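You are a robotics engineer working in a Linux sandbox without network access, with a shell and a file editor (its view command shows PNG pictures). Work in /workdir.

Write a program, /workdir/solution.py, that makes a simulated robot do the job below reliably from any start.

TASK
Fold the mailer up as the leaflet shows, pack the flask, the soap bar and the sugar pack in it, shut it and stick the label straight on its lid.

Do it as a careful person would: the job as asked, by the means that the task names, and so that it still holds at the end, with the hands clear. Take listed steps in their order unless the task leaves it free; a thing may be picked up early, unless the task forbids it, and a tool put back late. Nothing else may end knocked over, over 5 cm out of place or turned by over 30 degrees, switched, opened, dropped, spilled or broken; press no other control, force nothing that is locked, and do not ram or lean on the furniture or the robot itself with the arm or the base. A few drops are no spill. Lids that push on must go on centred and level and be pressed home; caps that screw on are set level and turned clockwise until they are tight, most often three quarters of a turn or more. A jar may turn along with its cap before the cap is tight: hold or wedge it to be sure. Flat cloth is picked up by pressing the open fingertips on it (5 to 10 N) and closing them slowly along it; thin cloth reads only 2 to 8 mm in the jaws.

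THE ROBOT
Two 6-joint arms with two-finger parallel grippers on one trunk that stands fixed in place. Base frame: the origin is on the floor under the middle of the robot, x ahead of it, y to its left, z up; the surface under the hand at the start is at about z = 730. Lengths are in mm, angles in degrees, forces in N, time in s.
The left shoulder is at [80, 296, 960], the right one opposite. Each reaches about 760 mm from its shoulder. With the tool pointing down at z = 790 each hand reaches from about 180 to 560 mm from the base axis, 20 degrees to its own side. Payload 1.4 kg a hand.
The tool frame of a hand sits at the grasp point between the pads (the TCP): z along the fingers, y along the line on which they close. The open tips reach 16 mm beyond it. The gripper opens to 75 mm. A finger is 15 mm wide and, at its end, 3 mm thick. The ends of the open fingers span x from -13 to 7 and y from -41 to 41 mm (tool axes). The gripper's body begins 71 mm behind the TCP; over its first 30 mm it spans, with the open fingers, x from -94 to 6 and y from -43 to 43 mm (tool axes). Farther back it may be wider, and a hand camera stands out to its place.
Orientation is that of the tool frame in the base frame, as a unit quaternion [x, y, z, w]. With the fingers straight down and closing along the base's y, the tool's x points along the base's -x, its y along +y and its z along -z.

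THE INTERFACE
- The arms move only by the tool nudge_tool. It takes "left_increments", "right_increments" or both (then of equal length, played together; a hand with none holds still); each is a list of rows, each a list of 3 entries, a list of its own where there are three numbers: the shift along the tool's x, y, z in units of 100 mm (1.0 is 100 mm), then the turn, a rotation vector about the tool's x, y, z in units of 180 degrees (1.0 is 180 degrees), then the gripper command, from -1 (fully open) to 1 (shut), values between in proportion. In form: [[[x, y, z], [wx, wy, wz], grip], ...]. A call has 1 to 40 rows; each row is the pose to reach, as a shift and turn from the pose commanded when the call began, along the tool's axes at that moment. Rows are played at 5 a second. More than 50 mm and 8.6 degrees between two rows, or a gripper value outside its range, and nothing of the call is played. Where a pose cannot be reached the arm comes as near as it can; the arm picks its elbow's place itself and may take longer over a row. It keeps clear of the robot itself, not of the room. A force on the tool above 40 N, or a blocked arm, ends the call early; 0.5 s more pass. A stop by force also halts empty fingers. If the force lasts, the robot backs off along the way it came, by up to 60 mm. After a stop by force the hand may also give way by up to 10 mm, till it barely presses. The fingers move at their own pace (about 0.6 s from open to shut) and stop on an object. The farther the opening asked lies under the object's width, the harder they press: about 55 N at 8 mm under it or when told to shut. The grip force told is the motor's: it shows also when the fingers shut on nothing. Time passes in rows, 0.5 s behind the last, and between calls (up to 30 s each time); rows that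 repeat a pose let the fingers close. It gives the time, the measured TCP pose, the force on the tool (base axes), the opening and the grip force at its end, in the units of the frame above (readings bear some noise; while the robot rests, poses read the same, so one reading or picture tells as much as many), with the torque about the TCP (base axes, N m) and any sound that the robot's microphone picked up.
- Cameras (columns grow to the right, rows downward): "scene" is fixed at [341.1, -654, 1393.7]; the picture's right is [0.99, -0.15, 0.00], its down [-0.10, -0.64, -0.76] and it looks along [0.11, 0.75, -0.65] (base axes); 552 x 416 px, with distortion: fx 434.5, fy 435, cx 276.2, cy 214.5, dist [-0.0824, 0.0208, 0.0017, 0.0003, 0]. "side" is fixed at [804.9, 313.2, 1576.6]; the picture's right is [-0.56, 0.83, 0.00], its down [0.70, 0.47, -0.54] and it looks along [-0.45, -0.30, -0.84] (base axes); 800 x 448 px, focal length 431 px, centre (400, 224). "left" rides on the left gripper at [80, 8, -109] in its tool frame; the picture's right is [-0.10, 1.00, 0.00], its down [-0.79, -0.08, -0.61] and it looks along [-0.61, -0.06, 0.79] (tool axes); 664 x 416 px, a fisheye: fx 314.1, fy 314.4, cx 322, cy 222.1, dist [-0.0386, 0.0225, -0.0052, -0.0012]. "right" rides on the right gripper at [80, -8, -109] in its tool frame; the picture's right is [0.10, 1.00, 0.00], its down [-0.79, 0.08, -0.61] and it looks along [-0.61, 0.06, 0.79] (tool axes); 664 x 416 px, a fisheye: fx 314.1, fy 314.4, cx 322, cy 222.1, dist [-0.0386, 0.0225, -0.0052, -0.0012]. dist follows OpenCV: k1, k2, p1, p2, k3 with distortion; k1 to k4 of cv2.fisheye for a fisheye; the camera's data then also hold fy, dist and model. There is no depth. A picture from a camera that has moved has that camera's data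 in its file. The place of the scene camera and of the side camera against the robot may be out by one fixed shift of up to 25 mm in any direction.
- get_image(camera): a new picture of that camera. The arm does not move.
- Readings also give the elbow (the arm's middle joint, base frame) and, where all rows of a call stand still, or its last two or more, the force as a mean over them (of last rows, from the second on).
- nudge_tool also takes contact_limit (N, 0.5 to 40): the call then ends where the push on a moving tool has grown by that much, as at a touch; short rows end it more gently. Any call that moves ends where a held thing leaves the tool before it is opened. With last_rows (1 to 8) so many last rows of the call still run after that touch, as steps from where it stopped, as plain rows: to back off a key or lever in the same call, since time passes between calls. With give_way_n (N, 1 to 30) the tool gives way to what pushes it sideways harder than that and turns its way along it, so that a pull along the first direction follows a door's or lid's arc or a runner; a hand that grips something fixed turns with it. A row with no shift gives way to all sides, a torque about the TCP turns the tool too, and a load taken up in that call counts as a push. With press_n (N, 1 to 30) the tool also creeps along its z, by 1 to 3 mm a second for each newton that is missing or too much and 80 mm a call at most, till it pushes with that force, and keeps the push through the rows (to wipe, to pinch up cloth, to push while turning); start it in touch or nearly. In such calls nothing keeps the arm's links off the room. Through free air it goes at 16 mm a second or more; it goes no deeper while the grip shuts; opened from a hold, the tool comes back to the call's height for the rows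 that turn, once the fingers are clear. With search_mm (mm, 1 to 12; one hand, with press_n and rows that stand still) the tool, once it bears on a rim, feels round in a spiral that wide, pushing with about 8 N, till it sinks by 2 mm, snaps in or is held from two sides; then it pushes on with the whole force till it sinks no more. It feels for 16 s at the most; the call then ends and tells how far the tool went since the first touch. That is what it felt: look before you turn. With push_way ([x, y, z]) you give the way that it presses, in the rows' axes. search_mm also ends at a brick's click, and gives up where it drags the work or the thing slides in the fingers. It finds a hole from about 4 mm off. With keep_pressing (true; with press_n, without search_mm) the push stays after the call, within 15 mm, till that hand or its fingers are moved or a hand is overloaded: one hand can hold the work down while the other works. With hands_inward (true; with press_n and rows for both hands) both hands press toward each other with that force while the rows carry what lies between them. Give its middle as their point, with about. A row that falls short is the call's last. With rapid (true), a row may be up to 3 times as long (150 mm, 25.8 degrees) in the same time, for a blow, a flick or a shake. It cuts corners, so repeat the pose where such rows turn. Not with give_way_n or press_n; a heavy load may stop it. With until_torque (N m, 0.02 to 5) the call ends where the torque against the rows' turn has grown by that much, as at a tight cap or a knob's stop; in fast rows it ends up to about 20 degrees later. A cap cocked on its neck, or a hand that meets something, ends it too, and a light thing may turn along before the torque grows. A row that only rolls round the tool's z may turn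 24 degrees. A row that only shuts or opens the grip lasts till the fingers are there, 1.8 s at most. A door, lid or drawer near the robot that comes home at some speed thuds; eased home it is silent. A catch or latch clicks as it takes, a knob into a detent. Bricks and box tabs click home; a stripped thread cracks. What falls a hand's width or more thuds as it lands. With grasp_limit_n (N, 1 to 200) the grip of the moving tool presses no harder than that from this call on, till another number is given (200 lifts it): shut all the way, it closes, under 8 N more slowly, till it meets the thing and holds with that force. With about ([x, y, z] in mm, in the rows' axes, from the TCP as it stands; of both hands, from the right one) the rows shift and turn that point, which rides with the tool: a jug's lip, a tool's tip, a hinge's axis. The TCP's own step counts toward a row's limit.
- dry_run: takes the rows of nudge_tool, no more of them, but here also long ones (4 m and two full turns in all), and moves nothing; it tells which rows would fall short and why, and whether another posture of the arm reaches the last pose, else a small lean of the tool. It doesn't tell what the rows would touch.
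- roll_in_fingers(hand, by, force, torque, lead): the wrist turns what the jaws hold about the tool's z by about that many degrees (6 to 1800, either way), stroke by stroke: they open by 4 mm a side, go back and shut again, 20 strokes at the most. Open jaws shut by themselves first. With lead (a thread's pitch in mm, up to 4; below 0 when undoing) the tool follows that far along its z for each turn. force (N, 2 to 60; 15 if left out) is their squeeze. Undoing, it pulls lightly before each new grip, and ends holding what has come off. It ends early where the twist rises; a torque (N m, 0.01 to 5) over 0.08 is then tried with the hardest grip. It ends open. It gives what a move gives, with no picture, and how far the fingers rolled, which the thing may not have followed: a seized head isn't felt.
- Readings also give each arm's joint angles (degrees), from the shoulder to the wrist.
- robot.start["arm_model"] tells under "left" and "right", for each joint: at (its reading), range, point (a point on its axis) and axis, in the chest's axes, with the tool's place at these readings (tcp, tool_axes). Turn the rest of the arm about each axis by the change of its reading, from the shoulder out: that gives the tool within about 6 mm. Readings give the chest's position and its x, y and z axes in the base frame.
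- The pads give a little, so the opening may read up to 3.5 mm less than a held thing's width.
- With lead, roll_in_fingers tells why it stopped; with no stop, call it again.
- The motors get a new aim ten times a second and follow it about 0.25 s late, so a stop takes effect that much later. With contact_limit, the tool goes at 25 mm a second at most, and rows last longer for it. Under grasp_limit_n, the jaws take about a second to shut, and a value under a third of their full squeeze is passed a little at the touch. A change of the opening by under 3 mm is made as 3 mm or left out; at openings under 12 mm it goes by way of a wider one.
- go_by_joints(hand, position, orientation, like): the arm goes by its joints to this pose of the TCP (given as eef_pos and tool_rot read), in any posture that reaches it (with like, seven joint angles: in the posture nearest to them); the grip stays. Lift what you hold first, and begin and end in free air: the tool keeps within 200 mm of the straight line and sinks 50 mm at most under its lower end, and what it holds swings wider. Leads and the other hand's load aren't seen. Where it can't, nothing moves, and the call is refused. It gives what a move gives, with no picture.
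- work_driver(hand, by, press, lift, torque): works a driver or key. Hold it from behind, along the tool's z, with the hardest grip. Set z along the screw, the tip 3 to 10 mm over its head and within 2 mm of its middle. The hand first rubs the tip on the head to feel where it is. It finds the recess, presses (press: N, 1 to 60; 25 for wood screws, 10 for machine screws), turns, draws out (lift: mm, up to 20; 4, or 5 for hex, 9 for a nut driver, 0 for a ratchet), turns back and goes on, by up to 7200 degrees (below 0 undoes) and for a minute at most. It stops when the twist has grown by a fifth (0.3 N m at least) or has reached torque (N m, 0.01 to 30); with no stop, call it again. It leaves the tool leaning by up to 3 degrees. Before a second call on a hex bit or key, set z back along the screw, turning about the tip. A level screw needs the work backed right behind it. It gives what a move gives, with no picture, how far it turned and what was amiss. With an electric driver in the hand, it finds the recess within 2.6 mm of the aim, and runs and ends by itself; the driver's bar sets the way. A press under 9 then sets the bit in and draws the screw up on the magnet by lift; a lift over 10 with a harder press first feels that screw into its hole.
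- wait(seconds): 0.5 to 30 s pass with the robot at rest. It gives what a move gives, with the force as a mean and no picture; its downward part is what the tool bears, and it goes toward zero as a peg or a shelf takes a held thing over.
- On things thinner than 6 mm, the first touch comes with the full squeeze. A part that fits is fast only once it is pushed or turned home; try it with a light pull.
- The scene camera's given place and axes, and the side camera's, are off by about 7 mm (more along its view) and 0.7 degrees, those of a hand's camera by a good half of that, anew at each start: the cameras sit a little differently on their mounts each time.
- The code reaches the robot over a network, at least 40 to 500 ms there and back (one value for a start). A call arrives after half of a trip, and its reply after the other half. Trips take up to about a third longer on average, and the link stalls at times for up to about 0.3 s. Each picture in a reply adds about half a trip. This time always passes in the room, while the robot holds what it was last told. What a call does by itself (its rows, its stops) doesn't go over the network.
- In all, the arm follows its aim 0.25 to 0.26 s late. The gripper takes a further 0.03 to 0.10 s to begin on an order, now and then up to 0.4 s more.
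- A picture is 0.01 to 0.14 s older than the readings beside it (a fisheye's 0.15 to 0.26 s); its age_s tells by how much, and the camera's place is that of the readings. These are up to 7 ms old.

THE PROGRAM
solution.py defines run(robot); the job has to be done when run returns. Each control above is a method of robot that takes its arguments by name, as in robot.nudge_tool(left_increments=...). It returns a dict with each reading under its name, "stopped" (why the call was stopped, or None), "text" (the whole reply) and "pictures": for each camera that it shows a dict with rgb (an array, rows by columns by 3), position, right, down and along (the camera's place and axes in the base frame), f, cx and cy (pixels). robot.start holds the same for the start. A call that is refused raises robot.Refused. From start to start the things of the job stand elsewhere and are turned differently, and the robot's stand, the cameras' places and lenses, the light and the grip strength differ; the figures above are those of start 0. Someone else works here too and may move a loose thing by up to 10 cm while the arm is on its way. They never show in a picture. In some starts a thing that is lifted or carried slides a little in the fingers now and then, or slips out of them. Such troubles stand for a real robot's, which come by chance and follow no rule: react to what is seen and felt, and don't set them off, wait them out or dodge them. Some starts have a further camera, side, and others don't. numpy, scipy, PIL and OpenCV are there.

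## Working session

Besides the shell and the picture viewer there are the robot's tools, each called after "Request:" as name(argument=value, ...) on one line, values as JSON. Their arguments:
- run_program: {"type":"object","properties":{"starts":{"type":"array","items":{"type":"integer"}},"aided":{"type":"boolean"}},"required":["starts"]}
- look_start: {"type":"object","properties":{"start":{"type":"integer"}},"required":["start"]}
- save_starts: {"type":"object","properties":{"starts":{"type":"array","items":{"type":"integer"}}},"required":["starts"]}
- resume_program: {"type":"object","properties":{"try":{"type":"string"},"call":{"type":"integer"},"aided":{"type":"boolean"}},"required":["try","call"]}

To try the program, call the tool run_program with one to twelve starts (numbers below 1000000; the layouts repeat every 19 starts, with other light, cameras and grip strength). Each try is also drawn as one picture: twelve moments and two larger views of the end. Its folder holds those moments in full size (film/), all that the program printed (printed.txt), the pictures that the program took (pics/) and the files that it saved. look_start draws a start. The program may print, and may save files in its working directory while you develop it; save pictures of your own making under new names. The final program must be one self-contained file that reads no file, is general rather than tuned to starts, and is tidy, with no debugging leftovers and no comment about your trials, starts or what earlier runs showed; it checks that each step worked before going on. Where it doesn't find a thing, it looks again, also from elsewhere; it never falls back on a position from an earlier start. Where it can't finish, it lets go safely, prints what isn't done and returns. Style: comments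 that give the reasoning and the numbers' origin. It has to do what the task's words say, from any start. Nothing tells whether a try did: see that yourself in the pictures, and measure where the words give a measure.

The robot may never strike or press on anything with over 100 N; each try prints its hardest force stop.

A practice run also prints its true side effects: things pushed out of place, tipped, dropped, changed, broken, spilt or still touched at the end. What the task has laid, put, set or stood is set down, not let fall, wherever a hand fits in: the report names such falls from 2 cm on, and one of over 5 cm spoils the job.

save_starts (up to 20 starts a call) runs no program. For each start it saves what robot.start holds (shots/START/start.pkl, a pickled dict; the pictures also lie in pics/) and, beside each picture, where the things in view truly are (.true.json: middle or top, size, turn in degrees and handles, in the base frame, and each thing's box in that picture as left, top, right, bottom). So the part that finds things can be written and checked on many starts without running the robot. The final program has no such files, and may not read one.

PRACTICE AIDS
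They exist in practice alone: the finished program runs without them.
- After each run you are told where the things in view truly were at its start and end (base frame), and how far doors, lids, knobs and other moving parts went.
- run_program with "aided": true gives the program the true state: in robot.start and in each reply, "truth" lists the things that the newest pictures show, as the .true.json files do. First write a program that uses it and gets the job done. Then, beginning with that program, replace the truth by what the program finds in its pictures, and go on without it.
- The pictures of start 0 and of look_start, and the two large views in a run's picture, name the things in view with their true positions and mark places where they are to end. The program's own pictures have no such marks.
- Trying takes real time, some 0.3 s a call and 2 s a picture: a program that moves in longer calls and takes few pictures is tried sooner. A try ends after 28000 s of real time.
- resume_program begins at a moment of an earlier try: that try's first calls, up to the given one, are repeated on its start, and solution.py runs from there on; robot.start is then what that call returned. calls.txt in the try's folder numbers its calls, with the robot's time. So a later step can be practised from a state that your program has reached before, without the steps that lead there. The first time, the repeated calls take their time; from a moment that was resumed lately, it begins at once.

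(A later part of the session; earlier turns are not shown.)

```bash
cd /workdir; cat > /tmp/e.py <<'E'
import sys; sys.path.insert(0,'/workdir/tools')
from ed import *
put('job','    def best_site(','    def perform','''    def best_site(self, stage, *args):
        """The mailer's pose at which a stage has room, found by rehearsing it. Moving it or an item costs a little too."""
        M, costs = self.tracker.M, {}

        def site(step):
            return pose(M[:3, 3] + [10 * step[0], 10 * step[1], 0], rot('z', yaw(M) + 3 * step[2]))

        def cost(step):
            if step not in costs:
                area = self.work_area([site(step)])
                items = sum(np.clip(1 - self.things[name].distance(area).min() / 35, 0, 0.3) for name in ITEMS if name in self.things)
                rehearsal = Rehearsal(self, min(costs.values(), default=np.inf))
                rehearsal.want = 0.4 * items + 0.1 * any(step) + 0.012 * np.linalg.norm(step) + (site(step)[1, 3] / 250) ** 4
                with contextlib.suppress(Failure):
                    getattr(rehearsal, stage)(site(step), *args)
                costs[step] = rehearsal.want
            return costs[step]

        # The arms work best square to the mailer, with its middle about 360 mm ahead.
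        square = [tuple(np.rint([(x - M[0, 3]) / 10, -share * M[1, 3] / 10, wrap(-90 - yaw(M)) / 3]).astype(int))
                  for x in (360, 330, 300) for share in (0, 1)]
        best = min([*square, (0, 0, 0)], key=cost)
        ways = sorted(np.array(list(np.ndindex(3, 3, 3))) - 1, key=np.linalg.norm)
        for size in (4, 2, 1):
            while True:
                # Steps along one axis come first; slanting ones only where much is still amiss.
                moves = [tuple(best + size * way) for way in ways if np.abs(way).sum() == 1 or cost(best) > 0.7]
                better = next((move for move in moves if cost(move) < cost(best)), None)
                if better is None:
                    break
                best = better
        return site(best)

''')
sub('base','import copy\n','import contextlib\nimport copy\n')
sub('job','def __init__(self, job):','def __init__(self, job, limit):')
sub('job','''        self.want = 0

    def note(self, score):
        self.want += max(0.6 - score, 0) ** 2
''','''        self.want, self.limit = 0, limit

    def note(self, score):
        self.want += max(0.55 - score, 0) ** 2
        if self.want > self.limit:
            raise Failure('a better site is known')
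''')
sub('job','self.note(self.clearance(site) / 8 - 1)','self.note(self.clearance(site) / 6 - 0.8)')
sub('job',"' inner', 32, 90)","' inner', 50, 118)")
sub('fold','''        def place(hand, X, pitch):
            s = SIDES[hand]
            return self.pinch_pose('front', (s * X, -104), 90 + s * pitch, -s)
''','''        def place(hand, X, pitch):
            s = SIDES[hand]
            return self.pinch_pose('front', (s * X, -104), 90 + s * pitch, -s, {'front': max(self.tracker.angles['front'], 83)})
''')
sub('fold','''        def path(bearing, pitch):
            R = upright(-90 + s * bearing, pitch)
''','''        def path(bearing, pitch, lean):
            R = rot('x', -lean) @ upright(-90 + s * bearing, pitch)
''')
sub('fold',"""self.choose([(bearing, pitch) for pitch in (30, 15) for bearing in (90, 60, 120, 30)], rating, f'the {name}')""","""self.choose([(bearing, pitch, lean) for lean in (0, 10) for pitch in (30, 15) for bearing in (90, 60, 120, 30)],
                             rating, f'the {name}')""")
sub('fold',"(42, 0, 25)","(42, 0, 32)")
sub('/workdir/tools/sites.py',"f=F(b);","f=F(b,1e9);")
E
python3 /tmp/e.py; export OMP_NUM_THREADS=1 OPENBLAS_NUM_THREADS=1; timeout 575 python3 tools/sites.py "[8,9,18,13,15,12,11,16,2,10]"
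```

```text
8: 0>(306,60,-94) clear8 move so move fl [0 right inner panel['right', 8, 1, 0, 30] k1:card 1] 1>(306,50,-115) 2>(306,40,-88) 3>(306,90,-91) 4>(366,50,-91) [4 left back ear[51, 90] k1:card -2] [11 (0, 42, 0)] 114s
9: 0>(323,162,-91) clear6 1>(323,102,-61) 2>(313,102,-88) 3>(313,172,-88) move so [3 right side[10] k1:label -3; right side[18] k3:guard -3] 4>(363,152,-91) 9>(363,112,-79) [11 (0, 35, 0)] 108s
18: 0>(359,108,-107) 3>(359,188,-71) move su move fl 4>(359,138,-89) 9>(379,98,-77) [11 (0, 42, 0)] 98s
13: 0>(313,33,-87) move su [0 left inner panel['left', -8, -1, 0, 30] k1:card 2] 1>(313,33,-111) 2>(313,33,-93) 3>(313,53,-93) 4>(363,53,-90) 11>(363,13,-78) [11 label[0, 40, -40] k2:card -3] 125s
15: 0>(325,92,-90) 1>(325,72,-108) 2>(325,62,-96) 3>(325,82,-84) 4>(355,72,-87) 11>(355,62,-84) [11 label[180, 40, -40] k1:plat[35, -4, -124] -4] 89s
12: 0>(333,19,-93) 1>(343,9,-96) 4>(363,9,-90) [11 (0, 50, -20)] 63s
11: 0>(330,36,-88) move su 1>(330,36,-103) 2>(330,36,-91) 3>(330,46,-85) 4>(360,26,-85) [11 label[0, 35, -20] k1:plat[-44, 0, -166] -1] 104s
16: 0>(337,-34,-88) 1>(337,-44,-94) clear7 clear7 3>(337,-14,-91) move so move su 4>(357,-14,-88) 9>(377,-4,-94) [11 (0, 42, -20)] 108s
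2: 0>(356,47,-103) 3>(366,57,-94) move so [11 (0, 42, 0)] 82s
10: 3>(348,13,-91) 4>(358,13,-88) 9>(358,3,-94) [11 (0, 35, 0)] 65s
```

```bash
cd /workdir; df -h . | tail -1; du -sh runs; cat > /tmp/e.py <<'E'
import sys; sys.path.insert(0,'/workdir/tools')
from ed import *
put('job','    def perform','class Rehearsal','''    # ------------------------------------------------------------ from stage to stage

    def withdraw(self):
        """Let go of the card and take both hands away."""
        for hand, arm in self.arms.items():
            if arm.adrift:
                self.anchor(hand)
            if not len(arm.load) and self.spare(self.posture(hand), card=self.card()) < 0:
                with contextlib.suppress(Failure):
                    self.let_go(hand, min(arm.width + 28, 75), 80)
        for hand in HANDS:
            self.park(hand)

    def review(self):
        """After a mishap, look at the mailer from both sides, trusting no crease."""
        for hand in HANDS:
            self.peer(hand, self.tracker.M[:3, 3], 300, (30, 45))
            self.look(hand, 'scene', moved=15, changed=self.tracker.angles if hand == HANDS[0] else None)

    def perform(self, stage, *args):
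        if stage in AT_A_SITE:
            args = self.best_site(stage, *args), *args
            self.clear_way(self.sweep(args[0]))
        getattr(self, stage)(*args)

    def attempt(self, what, stage, *args):
        """Do a stage; after a failure get clear, look again and take it up anew. Tells whether it is done."""
        for again in range(4):
            try:
                if again:
                    self.withdraw()
                    if self.things:
                        self.review()
                self.perform(stage, *args)
                return True
            except (Failure, self.robot.Refused) as trouble:
                print(f'Trouble with {what}: {trouble}')
        return False


''')
sub('job','''    def raise_ends(''','''    def find_things(self):
        self.survey(list(LOOKS))
        self.find_leaflet()
        self.locate('label')

    def raise_ends(''')
sub('job','def lock_sides(self, site)','def lock_sides(self)')
sub('job','def stick_label(self, site)','def stick_label(self)')
put('job','STAGES = (',None,'''STAGES = (('finding the mailer', 'find_mailer'),
          ('finding the goods and the label', 'find_things'),
          ('creasing the back ears and inner walls', 'raise_ends'),
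          ('raising the front wall', 'raise_front'),
          *[(f'creasing the {side} end', 'crease_end', side) for side in HANDS],
          ('rolling the sides over the ears', 'fold_body'),
          ('locking the sides', 'lock_sides'),
          *[(f'packing the {name}', 'load', name) for name in ITEMS],
          ('folding the tuck flap and the right wing', 'fold_flaps'),
          ('folding the left wing', 'fold_left_wing'),
          ('shutting the lid', 'close'),
          ('sticking the label on', 'stick_label'))
AT_A_SITE = ('raise_ends', 'raise_front', 'crease_end', 'fold_body', 'load', 'fold_flaps', 'fold_left_wing', 'close')


def run(robot):
    job, stages = Job(robot), list(STAGES)
    while stages and job.attempt(*stages[0]):
        del stages[0]
    try:
        job.withdraw()
    except (Failure, robot.Refused) as trouble:
        print(f'The hands may not be clear: {trouble}')
    print('Not done: ' + '; '.join(what for what, *_ in stages) if stages else 'Done.')
''')
put('/workdir/exp/common.py','def aided_look',None,'''def aided_look(b, *names, moved=0, changed=None):
    d = b.robot; tr = b.tracker; ps = []; before = tr.x.copy(), tr.P.copy()
    for name in names: ps.append(b.picture(name))
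    tr.loosen(moved, changed or {})
    for k in range(len(names)): d.log[-1 - k][3].update(P=tr.P.astype(np.float64), x0=tr.x.copy(), changed=changed, moved=moved, true=now(d), fresh=list(d.fresh), names=names)
    if not MOCK and d.helped:
        for k, v in now(d).items(): tr.expect(tr.block['mailer'][6 + CREASES.index(k)], v, 0.3)
    tr.search(ps); n = [tr.observe(p) for p in ps]
    wrong = ' '.join(f"{short(k)}{tr.angles[k]:.0f}/{v:.0f}" for k, v in now(d).items() if abs(tr.angles[k] - v) > 5)
    m = d.truth.get('mailer'); off = np.r_[tr.M[:2, 3] - m['centre'][:2], wrap(yaw(tr.M) - m['yaw'])] if m else np.zeros(3)
    jump = np.abs(off - getattr(d, 'off', 0)).max() > 3 if 'off' in d.__dict__ else True
    if not MOCK and (changed or d.verbose or not all(n) or jump or wrong != d.__dict__.get('wrong')):
        d.say('look', ''.join(x[0] for x in names), *[f"{a}/{getattr(p, 'fit', [0, 0])[1]}" for a, p in zip(n, ps)], f'off{off.round()}' if jump else '', *[f'{short(k)}~{v:.0f}' for k, v in list((changed or {}).items())[:4]], f'WRONG {wrong}' if wrong and wrong != d.__dict__.get('wrong') else '', d.angles())
    d.wrong = wrong
    if jump: d.off = off
    return sum(n)
def short(k): return ''.join(w[0] for w in k.split()) if ' ' in k else k[:2]
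def aid(helped=False):
    Dev.helped = helped
    Bot.glance = aided_look
    choose, go = Folder.choose, Bot.go
    def chosen(b, options, rating, what):
        o = choose(b, options, rating, what); s = f"{what[4:]} {' '.join(str(x) if np.isscalar(x) else str(np.round(x[:2, 3] if np.ndim(x) == 2 else x)) for x in o)}"
        if what != 'a view' and s != b.robot.__dict__.get('chosen'): b.robot.say(s, round(rating(*o), 1))
        b.robot.chosen = s; return o
    def went(b, h, *a, **k):
        go(b, h, *a, **k); d = b.robot
        if d.verbose: d.say(h[0], tips(b, h), d.angles())
    Folder.choose, Bot.go = chosen, went
def whole(d, last=99, first=None):
    """the job from its start or from a saved state on"""
    aid(); b = d.bot = d.restore() if STATE else Job(d)
    globals()['print'] = d.say
    for k in range(getattr(b, 'stage', 0) if first is None else first, min(len(STAGES), last + 1)):
        t = time.process_time(); b.stage = k
        if not b.attempt(*STAGES[k]): d.say('GIVEN UP', k); break
        b.stage = k + 1; open(f'mark_{k}.pkl', 'wb').write(d.state())
        d.say('DONE', k, STAGES[k][1], f'{time.process_time() - t:.0f}s', *([f"{n[:4]}{np.r_[x.T[:2, 3] - (d.truth[n]['centre'][:2] + d.off[:2] if n in d.truth and n in LOOKS else 0), yaw(x.T) - (d.truth[n]['yaw'] if n in d.truth and n in LOOKS else 0)].round()}" for n, x in b.things.items()] if k == 1 and not MOCK else []))
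    else:
        if last > 50: b.withdraw()
    return b
''')
sub('/workdir/tools/mock.py',"g['find']=lambda p,looks,T,reach:(0.9,T)","""g['find']=lambda p,looks,T,reach:(0.9,T)
g['match']=lambda p,looks,T,*a:(0.9,T)
TT={t['name']:t for t in st['truth']}
def tp(k,z=0): return g['pose']([*TT[k]['centre'][:2],730+z],g['rot']('z',TT[k]['yaw']))
g['find_anywhere']=lambda ps,k,m:(0.9,tp(k,-g['BOUNDS'][k][0][2]))
g['find_blank']=lambda p:(0.9,tp('mailer'))
_check=g['Bot'].check
g['Bot'].check=lambda s,c,t:_check(s,c or 'no hand' not in t,t)
_prise=g['Folder'].fold_flat
g['Folder'].fold_flat=lambda s,name,least,peak:g['Rehearsal'].fold_flat(s,name,least,peak)""")
sub('/workdir/tools/mock.py',"start=st; Refused=Exception","start=st; Refused=ZeroDivisionError")
E
python3 /tmp/e.py; echo 'def experiment(d): whole(d)' > exp/all.py; python3 tools/build.py all; export OMP_NUM_THREADS=1 OPENBLAS_NUM_THREADS=1; (python3 tools/mock.py 4 | tr '\n' '|')
```

```text
/dev/vda        252G  3.0G   79G   4% /
1.5G	runs
  File "solution.py", line 2292, in experiment|    def experiment(d): whole(d)|  File "solution.py", line 2288, in whole|    d.say('DONE', k, STAGES[k][1], f'{time.process_time() - t:.0f}s', *([f"{n[:4]}{np.r_[x.T[:2, 3] - (d.truth[n]['centre'][:2] + d.off[:2] if n in d.truth and n in LOOKS|  File "solution.py", line 2197, in say|    print(f'[{s.n}]', *a, file=s.txt); s.txt.flush()|TypeError: Dev.say() got an unexpected keyword argument 'file'||
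```

```bash
cd /workdir; python3 - <<'E'
import sys; sys.path.insert(0,'/workdir/tools')
from ed import *
sub('dev',"print(f'[{s.n}]', *a, file=s.txt); s.txt.flush()","s.txt.write(' '.join(map(str, (f'[{s.n}]', *a))) + '\\n'); s.txt.flush()")
E
python3 tools/build.py all; export OMP_NUM_THREADS=1 OPENBLAS_NUM_THREADS=1; (python3 tools/mock.py 4 | tr '\n' '|')
```

```text
[40] DONE 0 find_mailer 4s|[51] Trouble with finding the goods and the label: no hand can get at a view|[71] Trouble with finding the goods and the label: no hand can get at a view|[91] Trouble with finding the goods and the label: no hand can get at a view|[111] Trouble with finding the goods and the label: no hand can get at a view|[111] GIVEN UP 1|mock ok, calls 111, 11 s|
```

```bash
cd /workdir; sed -i 's/slants=(50,)/slants=(50, 58)/' src/pack.py; python3 tools/build.py all; export OMP_NUM_THREADS=1 OPENBLAS_NUM_THREADS=1; (python3 tools/mock.py 4 | tr '\n' '|')
```

```text
[40] DONE 0 find_mailer 4s|[56] DONE 1 find_things 1s|[56] mailer right [ 0. 35.  3.] -90 0 1|[70] left back ear panel right 86.0 -1 30 45 1.0|[104] left inner panel left 0 -1 30 45 1.0|[139] right back ear panel right -86.0 1 30 45 1.0|[174] right inner panel right 0 1 0 30 0.8|[189] right inner panel right -8 1 15 30 0.6|[205] DONE 2 raise_ends 8s|[208] front panel right 55 -1 30 45 1.0|[223] front panel right 28 -1 30 45 1.0|[239] DONE 3 raise_front 1s|[239] front wall right 72 34 1|[245] left front ear 90 30 0 1|[251] left side 10 1|[276] DONE 4 crease_end 2s|[276] front wall left 72 34 1|[283] right front ear 90 30 0 1|[289] right side 0 1|[300] right side 10 1|[314] DONE 5 crease_end 3s|[314] front wall left 65 34 1|[327] right back ear -10 90 0.1|[335] left back ear 41 90 0.1|[346] right back ear 30 0.1|[356] left side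 20 -20 0.4|[373] BAD right ['draw_down:1416', 'fold_body:1955'] {'plat': -22}|[385] BAD right ['let_go:1294', 'fold_body:1960'] {'plat': -12}|[385] right side 20 -20 0.4|[386] BAD right ['travel:1098', 'approach:1105'] {'plat': -14}|[388] BAD right ['roll:1443', 'fold_body:1961'] {'plat': -12}|[389] BAD right ['roll:1443', 'fold_body:1961'] {'plat': -1}|[401] BAD right ['press_tabs:1451', 'seat:1457'] {'plat': -5}|[402] BAD right ['press_tabs:1451', 'seat:1457'] {'plat': -15}|[411] DONE 6 fold_body 32s|[411] left ridge 180 8 0.7|[425] right ridge 0 8 0.8|[438] DONE 7 lock_sides 2s|[441] soap bar -1 33 1|[458] DONE 8 load 2s|[460] ee place for the sugar pack [582. 168.] 1|[460] sugar pack left [-3  0  0] 45 25 1|[471] sugar pack 1 33 1|[478] Trouble with packing the sugar pack: the left hand finds no free way|[491] ee place for the sugar pack [551. -10.] 1.0|[491] sugar pack left [-3  0  0] 45 25 0.1|[503] sugar pack 1 40 1.0|[520] DONE 9 load 24s|[523] Trouble with packing the flask: no hand can get at a free place for the flask|[536] Trouble with packing the flask: no hand can get at a free place for the flask|[549] Trouble with packing the flask: no hand can get at a free place for the flask|[562] Trouble with packing the flask: no hand can get at a free place for the flask|[562] GIVEN UP 10|mock ok, calls 562, 116 s|
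```

```bash
cd /workdir; cat > /tmp/a.py <<'E'
import sys; sys.path.insert(0,'/workdir/tools')
import lib
from lib import *
lib.folder=lambda r:'/tmp/mock'
b=bot_from(0,'8'); print(b.tracker.M[:2,3],yaw(b.tracker.M))
for name in ('flask','sugar pack'):
  t=b.things[name]; print(name,t.T[:3,3],yaw(t.T))
  for g in b.GRIPS:
    T=t.T@b.grip(*g); print(g,why(b,'left',T,70,card=b.card()), b.rate_grip(name,t.T,b.card(),*g), why(b,'left',b.berth(name,*g),50))
E
python3 /tmp/a.py
```

```text
[380. -82.] -100.0
flask [427. 319. 750.] -148.0
(1, 33) l q[  -7   57   78   76   77 -159] joint=-43 flask=5 -4.402718194719219 l q[ 54  50  90  16 112  39] 
(-1, 33) l q[  2  29 133 -10 108  30] flask=5 1 l q[ 54  50  90  16 112  39] 
(1, 40) l q[  -8   64   66   88   75 -161] joint=-45 table=29 flask=5 -4.667766482809933 l q[ 56  48  97   5 118  39] 
(-1, 40) l q[  5  28 139 -21 113  30] table=29 flask=5 1 l q[ 56  48  97   5 118  39] 
sugar pack [587. 138. 750.] 59.99999999999999
(1, 33) l q[ 23  86  16  74 123  82] joint=-8 card=28 sugar=3 -2.058267917676018 l q[ 53  51  87  25 122  34] 
(-1, 33) l q[  11  115  -44  120   59 -112] joint=-68 sugar=3 -6.904528679775575 l q[ 53  51  87  25 122  34] 
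(1, 40) l q[ 25  83  23  70 130  84] joint=-1 table=29 card=26 sugar=3 -1.7005063566322094 l q[ 55  48  96  13 126  32] 
(-1, 40) l q[   9  116  -44  124   53 -116] joint=-68 table=29 sugar=3 -6.904528679775575 l q[ 55  48  96  13 126  32] 
```

```bash
cd /workdir; cat > /tmp/a.py <<'E'
import sys; sys.path.insert(0,'/workdir/tools')
import lib
from lib import *
lib.folder=lambda r:'/tmp/mock'
b=bot_from(0,'8'); name='sugar pack'; t=b.things[name]; g=(1,33); b.arms['left'].load=apply(inv(b.grip(*g)),t.skin())
T=pose(b.tracker.M[:3,:3]@[19,-5,85])@b.berth(name,*g)
print(why(b,'left',T,0,b.posture('right'),b.card()), nearest(b,'left',T,0), b.spare(b.posture('left',T,0),b.posture('right'),b.card()))
for turn in (0,35,-35):
  T=pose([582,168,800],rot('z',60+turn))@b.grip(*g)
  print(why(b,'left',T,0,b.posture('right'),b.card()), nearest(b,'left',T,0), b.spare(b.posture('left',T,0),b.posture('right'),b.card()))
E
python3 /tmp/a.py
```

```text
l q[ 55  44  77  43 123  36] card=13 tuck:16[-94, -40, -60] lid:19[-23, 0, 39] back:29[-23, -24, 39] 5.43686699624352
l q[ 21  69  39  66 122  79] joint=15 card=16 sugar=22 left wing:19[89, 8, -121] lid:47[89, 8, -121] left outer:65[89, 8, -121] 8.48278075458714
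l q[ 20 110 -44 129 120 119] joint=-68 sugar=22 left wing:85[-76, 161, -78] lid:114[89, 8, -121] tuck:118[-91, 89, -162] 22.0
l q[ 19  52  74  30 112  39] sugar=22 left wing:48[89, 8, -121] lid:98[89, 8, -121] left top:99[89, 8, -121] 22.0
```

```bash
cd /workdir; cat > /tmp/e.py <<'E'
import sys; sys.path.insert(0,'/workdir/tools')
from ed import *
put('bot','        def spare(q):','    def approach','''        def spare(q):
            return self.spare(placed(arm, q, wide), beside, card)

        def steps(a, b, size):
            return np.linspace(a, b, int(span(a, b) / size) + 2)[1:]

        def free(a, b):
            # Where the hand starts or ends close to something, the way must lead straight off it.
            return all(spare(q) > min(0, *[room + 0.2 * span(q, at) for at, room in ends]) - 2 for q in steps(a, b, 15))

        ends = [(q, spare(q)) for q in (start, end)]
        stops = route(arm, start, end, free)
        joints = np.vstack([steps(a, b, speed) for a, b in zip(stops, stops[1:])])
        self.follow(hand, list(joints), [opening] * len(joints))

''')
sub('bot','def travel(self, hand, T, opening=None, but=(), speed=30):','def travel(self, hand, T, opening=None, speed=30):')
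sub('bot','''class Bot:''','''def span(a, b):
    """About how far the hand moves between two sets of joint angles."""
    return np.abs((b - a) * LEVERS).max()


def route(arm, start, end, free):
    """Stops in joint space with free legs between them: straight, or over the top, or else
    where two trees of random steps meet that grow from both ends."""
    def moved(q, shift, turn=(0, 0, 0)):
        return arm.solve(pose(shift) @ arm.true_pose(q, 0) @ twist([0, 0, 0, *turn]))

    over = [[moved(q, by * UP) for q in ends] for by in (40, 90, 150) for ends in ([start], [end], [start, end])]
    for ways in [[]] + over:
        stops = [start, *ways, end]
        if all(arm.leeway(q) > 0 for q in ways) and all(map(free, stops, stops[1:])):
            return stops
    chance, trees = np.random.default_rng(0), ([[start]], [[end]])
    for k in range(1200):
        mine, theirs = trees[k % 2], trees[1 - k % 2]
        path = mine[chance.integers(len(mine))]
        q = moved(path[-1], chance.normal(25 * UP, 50), chance.normal(0, 12, 3))
        if arm.leeway(q) > 0 and free(path[-1], q):
            mine.append(path + [q])
            rest = min(theirs, key=lambda one: span(one[-1], q))
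            if free(q, rest[-1]):
                return (mine[-1] + rest[::-1])[::-1 if k % 2 else 1]
    raise Failure(f'the {arm.hand} hand finds no free way')


class Bot:''')
sub('shape','''    """The least gap between two sets of balls."""
    return (cdist(a[:, :3], b[:, :3]) - a[:, 3:] - b[:, 3]).min()''','''    """The least gap between two sets of balls, up to 60 mm."""
    a, b = [one[np.all((one > two.min(0) - 150) & (one < two.max(0) + 150), 1)] for one, two in ((a, b), (b, a))]
    return (cdist(a[:, :3], b[:, :3]) - a[:, 3:] - b[:, 3]).min(initial=60)''')
sub('job','''            arm.opening = np.ravel(opening)[-1]
''','''            arm.opening = np.ravel(opening)[-1]
        self.note(0.45 + min(self.spare(self.posture(hand), touching=True) / 15, arm.leeway(arm.goal) / 10))
''')
sub('pack',"abs(T[1, 3]) < max(abs(thing.T[1, 3]), 360)]","150 < T[1, 3] * np.sign(y) < max(abs(y), 360)]")
sub('pack',"        goals = [pose(thing.T[:3, 3] + length","        y = thing.T[1, 3]\n        goals = [pose(thing.T[:3, 3] + length")
sub('pack','''        hand, grip = self.take(name)
        arm, X''','''        if not self.held or self.arms[self.held[0]].width < 35:
            self.unload()
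            self.take(name)
        hand, grip = self.held
        arm, X''')
sub('pack','''        arm.load, arm.taken = apply(inv(self.grip(*grip)), thing.skin()), T
        self.go(hand, pose(50 * UP) @ T, speed=10)
        return hand, grip
''','''        arm.load, self.held = apply(inv(self.grip(*grip)), thing.skin()), (hand, grip)
        self.go(hand, pose(50 * UP) @ T, speed=10)

    def unload(self):
        self.held = None
        for arm in self.arms.values():
            arm.load = np.zeros((0, 3))
''')
sub('pack',' Returns the hand and its grip."""\n        card = self.card()','"""\n        card = self.card()')
sub('pack','''        arm.load = np.zeros((0, 3))
        del self.things''','''        self.unload()
        del self.things''')
sub('pack','''find and move things."""
''','''find and move things."""
    held = None         # the hand that carries something, and its grip
''')
sub('arm',"        self.taken = None                   # the hand's pose when it took that up\n","")
E
python3 /tmp/e.py; python3 tools/build.py all; export OMP_NUM_THREADS=1 OPENBLAS_NUM_THREADS=1; (python3 tools/mock.py 4 | tail -n +18 | tr '\n' '|')
```

```text
[283] right front ear 90 30 0 1|[289] right side 0 1|[300] right side 10 1|[314] DONE 5 crease_end 3s|[314] front wall left 65 34 1|[327] right back ear -10 90 0.1|[335] left back ear 41 90 0.1|[346] right back ear 30 0.1|[356] left side 20 -20 0.4|[385] right side 20 -20 0.4|[411] DONE 6 fold_body 46s|[411] left ridge 180 8 0.9|[425] right ridge 0 15 1|[438] DONE 7 lock_sides 1s|[441] soap bar -1 33 1|[458] DONE 8 load 2s|[460] ee place for the sugar pack [582. 168.] 0.7|[460] sugar pack left [-3  0  0] 45 25 1|[471] sugar pack 1 33 0.7|[489] DONE 9 load 3s|[492] flask -1 33 1|[509] DONE 10 load 3s|[509] front wall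 left 30 34 1|[520] lid 168 40 1 0.3|[526] tuck flap 35 0.5|[538] tuck 50 -130 1 1|[548] right wing 180 213 -1 0.8|[562] DONE 11 fold_flaps 7s|[562] front wall right 60 34 0.3|[570] left wing 180 -33 1 0.7|[585] DONE 12 fold_left_wing 2s|[586] lid 50 1|[611] label 0 50 0 1|[611] DONE 13 close 2s|[614] label 0 50 0 1|[658] DONE 14 stick_label 2s|mock ok, calls 659, 91 s|
```

Request:
run_program(starts=[12,4,0,3], aided=true)

```text
start 12: the program ran to its end; ended at 2146 s after 690 calls; force stops 0; side effects: po box right back ear is still touched; picture: runs/080_start12/film.png
truly, at the start (base frame, mm): mailer middle [333.0, 29.0, 731.0], turned -96.0 degrees; flask middle [311.0, 352.0, 740.0], turned 73.0 degrees; mailer inside top [337.0, 28.0, 733.0], turned -96.0 degrees; soap bar middle [614.0, 364.0, 740.0], turned 105.0 degrees; sugar pack middle [465.0, 290.0, 740.0], turned -25.0 degrees; label middle [519.0, -341.0, 805.0], turned -88.0 degrees; mailer left inner wall middle [355.0, 231.0, 731.0], turned to 0.0 degrees (shut 90.0, open 0.0); mailer right front ear middle [231.0, -87.0, 731.0], turned to -0.0 degrees (shut 90.0, open 0.0); mailer right outer wall middle [318.0, -106.0, 731.0], turned to -0.0 degrees (shut 90.0, open 0.0); mailer front wall middle [243.0, 38.0, 731.0], turned to 0.0 degrees (shut 90.0, open 0.0); mailer left wall top middle [351.0, 197.0, 731.0], turned to 0.0 degrees (shut 90.0, open 0.0); mailer right wall top middle [315.0, -140.0, 731.0], turned to 0.0 degrees (shut 90.0, open 0.0); mailer right inner wall middle [311.0, -174.0, 731.0], turned to 0.0 degrees (shut 90.0, open 0.0); mailer left outer wall middle [347.0, 163.0, 731.0], turned to -0.0 degrees (shut 90.0, open 0.0); mailer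 right back ear middle [408.0, -106.0, 731.0], turned to 0.0 degrees (shut 90.0, open 0.0); mailer back wall middle [423.0, 19.0, 731.0], turned to -0.0 degrees (shut 90.0, open 0.0)
truly, at the end (base frame, mm): mailer middle [435.0, -13.0, 731.0], turned -91.0 degrees; flask middle [311.0, 352.0, 740.0], turned 73.0 degrees; mailer inside top [439.0, -13.0, 733.0], turned -91.0 degrees; soap bar middle [614.0, 364.0, 740.0], turned 105.0 degrees; sugar pack middle [420.0, 175.0, 740.0], turned -39.0 degrees; label middle [519.0, -341.0, 805.0], turned -88.0 degrees; mailer right back ear middle [490.0, -114.0, 771.0], turned to 89.2 degrees (shut 90.0, open 0.0); mailer right outer wall middle [434.0, -147.0, 739.0], turned to 13.6 degrees (shut 90.0, open 0.0); mailer right front ear middle [395.0, -116.0, 766.0], turned to 81.8 degrees (shut 90.0, open 0.0); mailer right inner wall middle [433.0, -183.0, 784.0], turned to 15.0 degrees (shut 90.0, open 0.0); mailer right wall top middle [433.0, -179.0, 750.0], turned to 56.3 degrees (shut 90.0, open 0.0); mailer right lid wing middle [566.0, -130.0, 828.0], turned to 0.4 degrees (shut 90.0, open 0.0); mailer back wall middle [513.0, -14.0, 757.0], turned to 52.7 degrees (shut 90.0, open 0.0); mailer front wall middle [371.0, -13.0, 762.0], turned to 79.8 degrees (shut 90.0, open 0.0); mailer lid middle [568.0, -15.0, 827.0], turned to -0.4 degrees (shut 90.0, open 0.0); mailer left back ear middle [493.0, 81.0, 771.0], turned to 101.5 degrees (shut 90.0, open 0.0)
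truly, parts that move: mailer left inner wall turns from 90 (shut) to 0 (open) degrees: 0 at the start, -2.1 to 120.7 on the way, 28.6 at the end; mailer right front ear turns from 90 (shut) to 0 (open) degrees: -0 at the start, -0 to 172 on the way, 81.8 at the end; mailer right outer wall turns from 90 (shut) to 0 (open) degrees: -0 at the start, -0.1 to 82.7 on the way, 13.6 at the end; mailer front wall turns from 90 (shut) to 0 (open) degrees: 0 at the start, 0 to 134 on the way, 79.8 at the end; mailer left wall top turns from 90 (shut) to 0 (open) degrees: 0 at the start, -14 to 104.1 on the way, 14.2 at the end; mailer right wall top turns from 90 (shut) to 0 (open) degrees: 0 at the start, -2.6 to 108.6 on the way, 56.3 at the end; mailer right inner wall turns from 90 (shut) to 0 (open) degrees: 0 at the start, -0.9 to 105.9 on the way, 15 at the end; mailer left outer wall turns from 90 (shut) to 0 (open) degrees: -0 at the start, -0 to 97.6 on the way, 53.4 at the end

start 4: the program ran to its end; ended at 647 s after 350 calls; force stops 0; side effects: none; picture: runs/080_start4/film.png
truly, at the start (base frame, mm): mailer middle [370.0, -72.0, 731.0], turned -112.0 degrees; flask middle [427.0, 319.0, 740.0], turned -148.0 degrees; mailer inside top [373.0, -74.0, 733.0], turned -112.0 degrees; soap bar middle [370.0, 218.0, 740.0], turned -178.0 degrees; sugar pack middle [587.0, 138.0, 740.0], turned 60.0 degrees; label middle [586.0, -353.0, 805.0], turned -101.0 degrees; mailer left inner wall middle [445.0, 118.0, 731.0], turned to 0.0 degrees (shut 90.0, open 0.0); mailer left wall top middle [432.0, 86.0, 731.0], turned to 0.0 degrees (shut 90.0, open 0.0); mailer left front ear middle [333.0, 78.0, 731.0], turned to -0.0 degrees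 (shut 90.0, open 0.0); mailer left outer wall middle [420.0, 53.0, 731.0], turned to -0.0 degrees (shut 90.0, open 0.0); mailer left back ear middle [499.0, 12.0, 731.0], turned to 0.0 degrees (shut 90.0, open 0.0); mailer right inner wall middle [294.0, -262.0, 731.0], turned to 0.0 degrees (shut 90.0, open 0.0); mailer front wall middle [286.0, -39.0, 731.0], turned to 0.0 degrees (shut 90.0, open 0.0); mailer right wall top middle [307.0, -230.0, 731.0], turned to 0.0 degrees (shut 90.0, open 0.0); mailer right outer wall middle [320.0, -198.0, 731.0], turned to -0.0 degrees (shut 90.0, open 0.0); mailer right back ear middle [406.0, -222.0, 731.0], turned to 0.0 degrees (shut 90.0, open 0.0)
truly, at the end (base frame, mm): mailer middle [359.0, -73.0, 732.0], turned -107.0 degrees; flask middle [427.0, 319.0, 740.0], turned -148.0 degrees; mailer inside top [363.0, -74.0, 733.0], turned -107.0 degrees; soap bar middle [370.0, 218.0, 740.0], turned -178.0 degrees; sugar pack middle [587.0, 138.0, 740.0], turned 60.0 degrees; label middle [586.0, -353.0, 805.0], turned -101.0 degrees; mailer back wall middle [446.0, -98.0, 731.0], turned to -0.0 degrees (shut 90.0, open 0.0); mailer front wall middle [272.0, -47.0, 732.0], turned to 0.0 degrees (shut 90.0, open 0.0); mailer left back ear middle [480.0, 23.0, 732.0], turned to 0.0 degrees (shut 90.0, open 0.0); mailer left outer wall middle [397.0, 57.0, 732.0], turned to 0.0 degrees (shut 90.0, open 0.0); mailer right back ear middle [408.0, -219.0, 732.0], turned to 0.0 degrees (shut 90.0, open 0.0); mailer right outer wall middle [320.0, -202.0, 732.0], turned to 0.0 degrees (shut 90.0, open 0.0); mailer lid middle [531.0, -124.0, 731.0], turned to 0.0 degrees (shut 90.0, open 0.0); mailer left wall top middle [407.0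, 90.0, 732.0], turned to -0.0 degrees (shut 90.0, open 0.0); mailer right wall top middle [310.0, -235.0, 732.0], turned to -0.0 degrees (shut 90.0, open 0.0); mailer left front ear middle [309.0, 74.0, 732.0], turned to 0.0 degrees (shut 90.0, open 0.0)
truly, parts that move: mailer left inner wall turns from 90 (shut) to 0 (open) degrees: 0 at the start, 0 to 0 on the way, -0 at the end; mailer left wall top turns from 90 (shut) to 0 (open) degrees: 0 at the start, 0 to 0 on the way, -0 at the end; mailer left front ear turns from 90 (shut) to 0 (open) degrees: -0 at the start, -0 to -0 on the way, 0 at the end; mailer left outer wall turns from 90 (shut) to 0 (open) degrees: -0 at the start, -0 to -0 on the way, 0 at the end; mailer left back ear turns from 90 (shut) to 0 (open) degrees: 0 at the start, 0 to 0 on the way, 0 at the end; mailer right inner wall turns from 90 (shut) to 0 (open) degrees: 0 at the start, 0 to 0 on the way, -0 at the end; mailer front wall turns from 90 (shut) to 0 (open) degrees: 0 at the start, 0 to 0 on the way, 0 at the end; mailer right wall top turns from 90 (shut) to 0 (open) degrees: 0 at the start, 0 to 0 on the way, -0 at the end

start 0: the program ran to its end; ended at 668 s after 354 calls; force stops 0; side effects: none; picture: runs/080_start0/film.png
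truly, at the start (base frame, mm): mailer middle [371.0, 35.0, 731.0], turned -127.0 degrees; flask middle [413.0, 320.0, 740.0], turned -149.0 degrees; mailer inside top [374.0, 33.0, 733.0], turned -127.0 degrees; soap bar middle [638.0, 232.0, 740.0], turned -177.0 degrees; sugar pack middle [545.0, 276.0, 740.0], turned 113.0 degrees; label middle [491.0, -295.0, 805.0], turned -98.0 degrees; mailer right outer wall middle [290.0, -72.0, 731.0], turned to -0.0 degrees (shut 90.0, open 0.0); mailer right wall top middle [268.0, -100.0, 731.0], turned to 0.0 degrees (shut 90.0, open 0.0); mailer right front ear middle [224.0, -12.0, 731.0], turned to -0.0 degrees (shut 90.0, open 0.0); mailer right inner wall middle [248.0, -128.0, 731.0], turned to 0.0 degrees (shut 90.0, open 0.0); mailer left front ear middle [376.0, 190.0, 731.0], turned to -0.0 degrees (shut 90.0, open 0.0); mailer right back ear middle [366.0, -119.0, 731.0], turned to 0.0 degrees (shut 90.0, open 0.0); mailer front wall middle [299.0, 90.0, 731.0], turned to 0.0 degrees (shut 90.0, open 0.0); mailer left outer wall middle [453.0, 143.0, 731.0], turned to -0.0 degrees (shut 90.0, open 0.0); mailer left wall top middle [474.0, 171.0, 731.0], turned to 0.0 degrees (shut 90.0, open 0.0); mailer back wall middle [443.0, -20.0, 731.0], turned to -0.0 degrees (shut 90.0, open 0.0)
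truly, at the end (base frame, mm): mailer middle [377.0, 11.0, 731.0], turned -116.0 degrees; flask middle [413.0, 320.0, 740.0], turned -149.0 degrees; mailer inside top [381.0, 9.0, 733.0], turned -116.0 degrees; soap bar middle [638.0, 232.0, 740.0], turned -177.0 degrees; sugar pack middle [545.0, 276.0, 740.0], turned 113.0 degrees; label middle [491.0, -295.0, 805.0], turned -98.0 degrees; mailer back wall middle [459.0, -29.0, 732.0], turned to 0.0 degrees (shut 90.0, open 0.0); mailer front wall middle [296.0, 51.0, 732.0], turned to 0.0 degrees (shut 90.0, open 0.0); mailer left back ear middle [513.0, 85.0, 732.0], turned to 0.0 degrees (shut 90.0, open 0.0); mailer right back ear middle [402.0, -141.0, 732.0], turned to 0.0 degrees (shut 90.0, open 0.0); mailer left outer wall middle [436.0, 132.0, 732.0], turned to 0.0 degrees (shut 90.0, open 0.0); mailer right outer wall middle [318.0, -110.0, 732.0], turned to 0.0 degrees (shut 90.0, open 0.0); mailer lid middle [539.0, -68.0, 731.0], turned to -0.0 degrees (shut 90.0, open 0.0); mailer left wall top middle [452.0, 164.0, 732.0], turned to -0.0 degrees (shut 90.0, open 0.0); mailer right wall top middle [303.0, -142.0, 732.0], turned to -0.0 degrees (shut 90.0, open 0.0); mailer left front ear middle [352.0, 164.0, 732.0], turned to 0.0 degrees (shut 90.0, open 0.0)
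truly, parts that move: mailer right outer wall turns from 90 (shut) to 0 (open) degrees: -0 at the start, -0 to -0 on the way, 0 at the end; mailer right wall top turns from 90 (shut) to 0 (open) degrees: 0 at the start, 0 to 0 on the way, -0 at the end; mailer right front ear turns from 90 (shut) to 0 (open) degrees: -0 at the start, -0 to -0 on the way, 0 at the end; mailer right inner wall turns from 90 (shut) to 0 (open) degrees: 0 at the start, 0 to 0 on the way, -0 at the end; mailer left front ear turns from 90 (shut) to 0 (open) degrees: -0 at the start, -0 to -0 on the way, 0 at the end; mailer right back ear turns from 90 (shut) to 0 (open) degrees: 0 at the start, 0 to 0 on the way, 0 at the end; mailer front wall turns from 90 (shut) to 0 (open) degrees: 0 at the start, 0 to 0 on the way, 0 at the end; mailer left outer wall turns from 90 (shut) to 0 (open) degrees: -0 at the start, -0 to -0 on the way, 0 at the end

start 3: the program ran to its end; ended at 2037 s after 809 calls; force stops 0; side effects: none; picture: runs/080_start3/film.png
truly, at the start (base frame, mm): mailer middle [279.0, 22.0, 731.0], turned -87.0 degrees; flask middle [273.0, 367.0, 740.0], turned 125.0 degrees; mailer inside top [283.0, 22.0, 733.0], turned -87.0 degrees; soap bar middle [460.0, 218.0, 740.0], turned -92.0 degrees; sugar pack middle [591.0, 226.0, 740.0], turned -151.0 degrees; label middle [549.0, -324.0, 805.0], turned -121.0 degrees; mailer right outer wall middle [287.0, -113.0, 731.0], turned to 0.0 degrees (shut 90.0, open 0.0); mailer right back ear middle [376.0, -99.0, 731.0], turned to 0.0 degrees (shut 90.0, open 0.0); mailer right wall top middle [289.0, -148.0, 731.0], turned to -0.0 degrees (shut 90.0, open 0.0); mailer right inner wall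 middle [291.0, -182.0, 732.0], turned to 0.0 degrees (shut 90.0, open 0.0); mailer left back ear middle [361.0, 153.0, 731.0], turned to 0.0 degrees (shut 90.0, open 0.0); mailer left wall top middle [269.0, 192.0, 731.0], turned to -0.0 degrees (shut 90.0, open 0.0); mailer left inner wall middle [267.0, 226.0, 732.0], turned to 0.0 degrees (shut 90.0, open 0.0); mailer left outer wall middle [271.0, 157.0, 731.0], turned to 0.0 degrees (shut 90.0, open 0.0); mailer right front ear middle [198.0, -109.0, 731.0], turned to -0.0 degrees (shut 90.0, open 0.0); mailer back wall middle [370.0, 27.0, 731.0], turned to -0.0 degrees (shut 90.0, open 0.0)
truly, at the end (base frame, mm): mailer middle [412.0, -12.0, 732.0], turned -93.0 degrees; flask middle [273.0, 367.0, 740.0], turned 125.0 degrees; mailer inside top [416.0, -13.0, 733.0], turned -93.0 degrees; soap bar middle [493.0, 256.0, 740.0], turned -92.0 degrees; sugar pack middle [591.0, 226.0, 740.0], turned -151.0 degrees; label middle [549.0, -324.0, 805.0], turned -121.0 degrees; mailer right inner wall middle [405.0, -173.0, 794.0], turned to 53.0 degrees (shut 90.0, open 0.0); mailer right wall top middle [405.0, -175.0, 761.0], turned to 21.2 degrees (shut 90.0, open 0.0); mailer left wall top middle [418.0, 132.0, 782.0], turned to 46.1 degrees (shut 90.0, open 0.0); mailer right outer wall middle [406.0, -144.0, 745.0], turned to 24.9 degrees (shut 90.0, open 0.0); mailer left inner wall middle [417.0, 103.0, 798.0], turned to 62.5 degrees (shut 90.0, open 0.0); mailer right front ear middle [369.0, -111.0, 766.0], turned to 88.2 degrees (shut 90.0, open 0.0); label feeder middle [600.0, -355.0, 767.0], turned -121.0 degrees; mailer left outer wall middle [417.0, 112.0, 755.0], turned to 48.6 degrees (shut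 90.0, open 0.0); mailer left front ear middle [378.0, 89.0, 766.0], turned to 89.3 degrees (shut 90.0, open 0.0); mailer right back ear middle [475.0, -109.0, 770.0], turned to 103.6 degrees (shut 90.0, open 0.0)
truly, parts that move: mailer right outer wall turns from 90 (shut) to 0 (open) degrees: 0 at the start, -0.2 to 83.8 on the way, 24.9 at the end; mailer right back ear turns from 90 (shut) to 0 (open) degrees: 0 at the start, 0 to 172 on the way, 103.6 at the end; mailer right wall top turns from 90 (shut) to 0 (open) degrees: -0 at the start, -7.7 to 102.4 on the way, 21.2 at the end; mailer right inner wall turns from 90 (shut) to 0 (open) degrees: 0 at the start, 0 to 106.1 on the way, 53 at the end; mailer left back ear turns from 90 (shut) to 0 (open) degrees: 0 at the start, 0 to 172 on the way, 90.8 at the end; mailer left wall top turns from 90 (shut) to 0 (open) degrees: -0 at the start, -2.8 to 99.5 on the way, 46.1 at the end; mailer left inner wall turns from 90 (shut) to 0 (open) degrees: 0 at the start, 0 to 123.3 on the way, 62.5 at the end; mailer left outer wall turns from 90 (shut) to 0 (open) degrees: 0 at the start, -0.1 to 90.5 on the way, 48.6 at the end
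```

```bash
cd /workdir; python3 tools/lg.py 80:0 0 110 | cut -c1-170; echo; python3 tools/lg.py 80:12 40 520 | cut -c1-150
```

```text
[18] look l 251/336 off[2 -0 0]  M371,35,731 -127
[33] look r 195/229 off[-4 -2 -0]  
[35] look r 248/272 off[-3 -5 -0]  
[40] DONE 0 find_mailer 20s
[56] DONE 1 find_things 27s flas[1 4 -1] soap[5 1 0] suga[2 1 -2] labe[0 -3 -4] leaf[737 -7 -90]
[56] mailer left [0 35 3] -90 0 1

[40] DONE 0 find_mailer 20s
[56] DONE 1 find_things 28s flas[-3 -1 -1] soap[-0 1 3] suga[-2 0 -2] labe[-1 -4 0] leaf[689 42 -94]
[56] left back ear panel left 86.0 -1 30 45 1.0
[65] ODD ['stopped in row 11 (left hand): the held thing left the tool; the comma']
[70] look l 209/267  lbe~26  M333,29,732 -96 lbe=26
[85] look l 186/240  lbe~80  M336,28,732 -97 lbe=76
[98] look l 203/251  lbe~96  M337,28,732 -97 lbe=102
[98] left inner panel left 8 -1 30 45 0.9
[110] look l 233/288  li~22  liw=24
[122] look l 239/292  li~37  M336,31,732 -97 liw=49
[135] look l 230/300  li~62  M338,33,732 -97 liw=71
[135] right back ear panel right -86.0 1 30 45 1.0
[150] look r 235/271  rbe~26  M337,33,732 -96 rbe=25
[150] right back ear panel left -86.0 1 30 45 1.0
[164] look l 193/233  rbe~80  M337,41,732 -96 rbe=75
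[177] look l 201/246  rbe~96 WRONG rbe96/101 rbe=101
[177] right inner panel right 0 1 0 30 0.8
[190] look r 230/291  ri~13  M337,39,732 -96 riw=13
[202] look r 231/288  ri~20  M337,40,732 -96 riw=21
[214] look r 223/298  ri~25  M336,38,732 -95 riw=35
[214] right inner panel right -8 1 15 30 0.3
[216] look r 233/302  WRONG rbe96/101 
[227] look r 222/305  ri~62  M334,34,732 -95 riw=61
[227] DONE 2 raise_ends 22s
[227] mailer left [0 35 3] -90 0 1
[294] front panel right 28 -1 0 30 0.5
[307] look r 161/176  fr~13  M336,14,732 -95
[319] look r 159/174  fr~13  
[331] look r 160/171  fr~14  M335,14,732 -95 fw=16
[331] front panel right 85 -1 15 38 0.5
[343] look r 154/180  fr~28  M334,14,732 -97 fw=30
[343] front panel right 85 -1 15 30 0.8
[355] look r 149/180  fr~32  M333,15,731 -97 fw=43
[355] front panel right 28 -1 15 38 0.8
[368] look r 139/192  fr~77  M342,13,732 -98 fw=66
[368] front panel right 28 -1 30 45 0.8
[381] look r 150/217  fr~81  M341,13,731 -98 fw=77
[394] look r 154/220  fr~81  M340,13,732 -98 fw=79
[407] look r 150/218  fr~81  M339,13,731 -98
[420] look r 147/218  fr~81  M339,14,731 -98
[433] look r 148/218  fr~81  M337,14,731 -98
[446] look r 153/219  fr~81  M337,13,732 -97
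[446] Trouble with raising the front wall: the front panel does not stay up
[451] look ls 311/370 321/345  fr~78 ba~-0 li~-0 tu~-0 WRONG rbe95/101 
[456] look rs 345/413 391/436  WRONG rbe96/101 
[456] front panel right 28 -1 30 45 0.7
[469] look r 146/218  fr~81  M335,13,731 -97
[469] DONE 3 raise_front 35s
[469] front wall right 72 34 1
[475] left front ear 90 30 0 1
[477] look l 266/407  WRONG fr78/83 M335,13,732 -97 fw=83
[481] look l 264/412  lfe~93  M336,12,732 -98 lfe=99
[481] left side 10 1
[483] look l 280/385  WRONG fr78/83 lfe94/99 
[492] look l 307/388  lo~42 lt~0 li~32 WRONG li34/40 fr78/83 lt6/-2 lfe90/99 liw=40 low=38 lwt=-2
[494] look l 260/339  WRONG li31/40 fr78/83 lt10/-2 lfe90/99 M335,12,732 -98
[504] look l 329/445  lo~40 lt~45 li~10 WRONG fr78/83 lt62/54 lfe90/99 liw=20 low=30 lwt=54
[506] DONE 4 crease_end 6s
[506] front wall left 72 34 1
[509] look l 283/389  WRONG lt60/54 lfe90/99 fw=80
[513] right front ear 90 30 0 0.7
[515] look r 278/374 off[6 1 0]  M337,12,732 -98 fw=82
[519] look r 290/455  rfe~93 WRONG rfe92/99 lt60/54 lfe90/99 M339,14,732 -97 rfe=99
[519] right side 0 1
```

```bash
cd /workdir; for r in 12 4 0 3; do ls -l --time-style=full-iso runs/080_start$r/{solution.py,mark_0.pkl,log.txt} | awk '{printf "%s ", substr($7,1,8)}'; ls runs/080_start$r/pics/*.png | wc -l; done; ls -l --time-style=full-iso solution.py; cat > /tmp/a.py <<'E'
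import sys; sys.path.insert(0,'/workdir/tools')
from lib import *
for run,lo,hi in (('80:0',56,80),('80:3',56,125),('80:4',56,68)):
    L=log(run); TT=truths(run); b=bot_from(run,'end'); last=None
    for i in range(lo,hi):
        nm,kw,r,ex=L[i]
        if nm!='nudge_tool': continue
        h='left' if 'left_increments' in kw else 'right'; a=b.arms[h]; q=np.array(r[h+'_joint angles'])[a.USED]; T=a.true_pose(q,0); m=TT[i]['mailer']
        if apply(T,TIP)[2]<742: print(run,i,h[0],apply(T,TIP).round(),round(yaw(T)),'F',r[h+'_force'],m['centre'][:2],m['yaw'])
E
python3 /tmp/a.py
```

```text
12:04:29 11:15:10 11:13:20 155
11:26:37 11:14:57 11:13:19 119
11:27:24 11:15:01 11:13:20 119
12:02:37 11:15:05 11:13:20 209
-rw-r--r-- 1 agent agent 116756 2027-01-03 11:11:27.637417923 +0000 solution.py
80:0 62 l [397.   9. 733.] 143 F [0.6, 0.5, 2.1] [371.0, 35.0] -127.0
80:0 63 l [398.   9. 732.] 143 F [8.3, -7.8, 4.4] [371.0, 35.0] -127.0
80:0 64 l [394.  -2. 731.] 166 F [-5.9, 5.0, 7.1] [376.0, 24.0] -126.0
80:0 65 l [400.  -8. 732.] 166 F [2.5, -2.5, -0.1] [378.0, 22.0] -126.0
80:0 73 l [402.  -1. 732.] 144 F [0.4, -0.6, 2.8] [378.0, 22.0] -126.0
80:0 74 l [402.  -0. 731.] 144 F [-5.3, 4.5, 3.3] [378.0, 22.0] -126.0
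80:0 75 l [405. -10. 732.] 166 F [9.2, -6.5, 3.7] [379.0, 20.0] -125.0
80:0 76 l [406.  -9. 732.] 166 F [3.8, -3.9, 1.2] [379.0, 20.0] -125.0
80:3 75 l [313.  23. 734.] -177 F [-0.6, -0.6, 3.2] [279.0, 22.0] -87.0
80:3 76 l [314.  25. 732.] -177 F [1.2, -2.6, 6.1] [279.0, 22.0] -87.0
80:3 77 l [359. -17. 733.] -180 F [-8.7, 6.9, 7.6] [308.0, -7.0] -85.0
80:3 78 l [360. -18. 734.] -180 F [0.9, -2.0, 1.7] [309.0, -8.0] -85.0
80:3 87 r [343.  -3. 732.] -175 F [0.5, 1.1, 2.8] [309.0, -8.0] -85.0
80:3 88 r [342.  -3. 731.] -175 F [0.3, 1.3, 5.3] [309.0, -8.0] -85.0
80:3 89 r [361. -18. 731.] -180 F [-7.5, -2.6, 6.5] [318.0, -14.0] -86.0
80:3 90 r [360. -17. 732.] -179 F [3.1, 2.9, 2.4] [318.0, -14.0] -86.0
80:3 98 r [350.  -9. 733.] -176 F [-0.2, -0.8, 2.7] [318.0, -14.0] -86.0
80:3 99 r [352. -10. 731.] -176 F [2.4, 1.0, 6.0] [318.0, -14.0] -86.0
80:3 100 r [363. -17. 731.] -179 F [-7.6, -3.6, 6.5] [324.0, -16.0] -87.0
80:3 101 r [362. -16. 732.] -179 F [1.0, 0.9, 1.2] [324.0, -16.0] -87.0
80:3 109 r [359. -13. 733.] -177 F [0.1, 0.3, 2.8] [324.0, -16.0] -87.0
80:3 110 r [358. -13. 732.] -177 F [3.1, 1.8, 4.3] [324.0, -16.0] -87.0
80:3 111 r [364. -18. 731.] -179 F [-5.7, -2.0, 7.3] [325.0, -17.0] -87.0
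80:3 112 r [363. -16. 733.] -180 F [0.8, 1.6, -0.7] [325.0, -17.0] -87.0
80:3 120 r [359. -13. 734.] -177 F [-0.3, 0.1, 3.4] [325.0, -17.0] -87.0
80:3 121 r [359. -14. 732.] -177 F [2.3, 1.2, 1.1] [325.0, -17.0] -87.0
80:3 122 r [364. -19. 731.] -179 F [-4.8, -2.4, 4.8] [327.0, -18.0] -87.0
80:3 123 r [363. -17. 733.] -179 F [-0.6, -1.1, -0.1] [327.0, -18.0] -87.0
80:4 61 r [400. -86. 732.] 158 F [-0.6, 1.1, 2.6] [370.0, -72.0] -112.0
80:4 62 r [399. -87. 732.] 158 F [-0.1, -0.1, 3.5] [370.0, -72.0] -112.0
80:4 63 r [410. -93. 731.] 164 F [-7.6, -1.6, 6.2] [374.0, -73.0] -112.0
80:4 64 r [410. -91. 733.] 164 F [-0.6, -0.6, 0.3] [374.0, -73.0] -112.0
```

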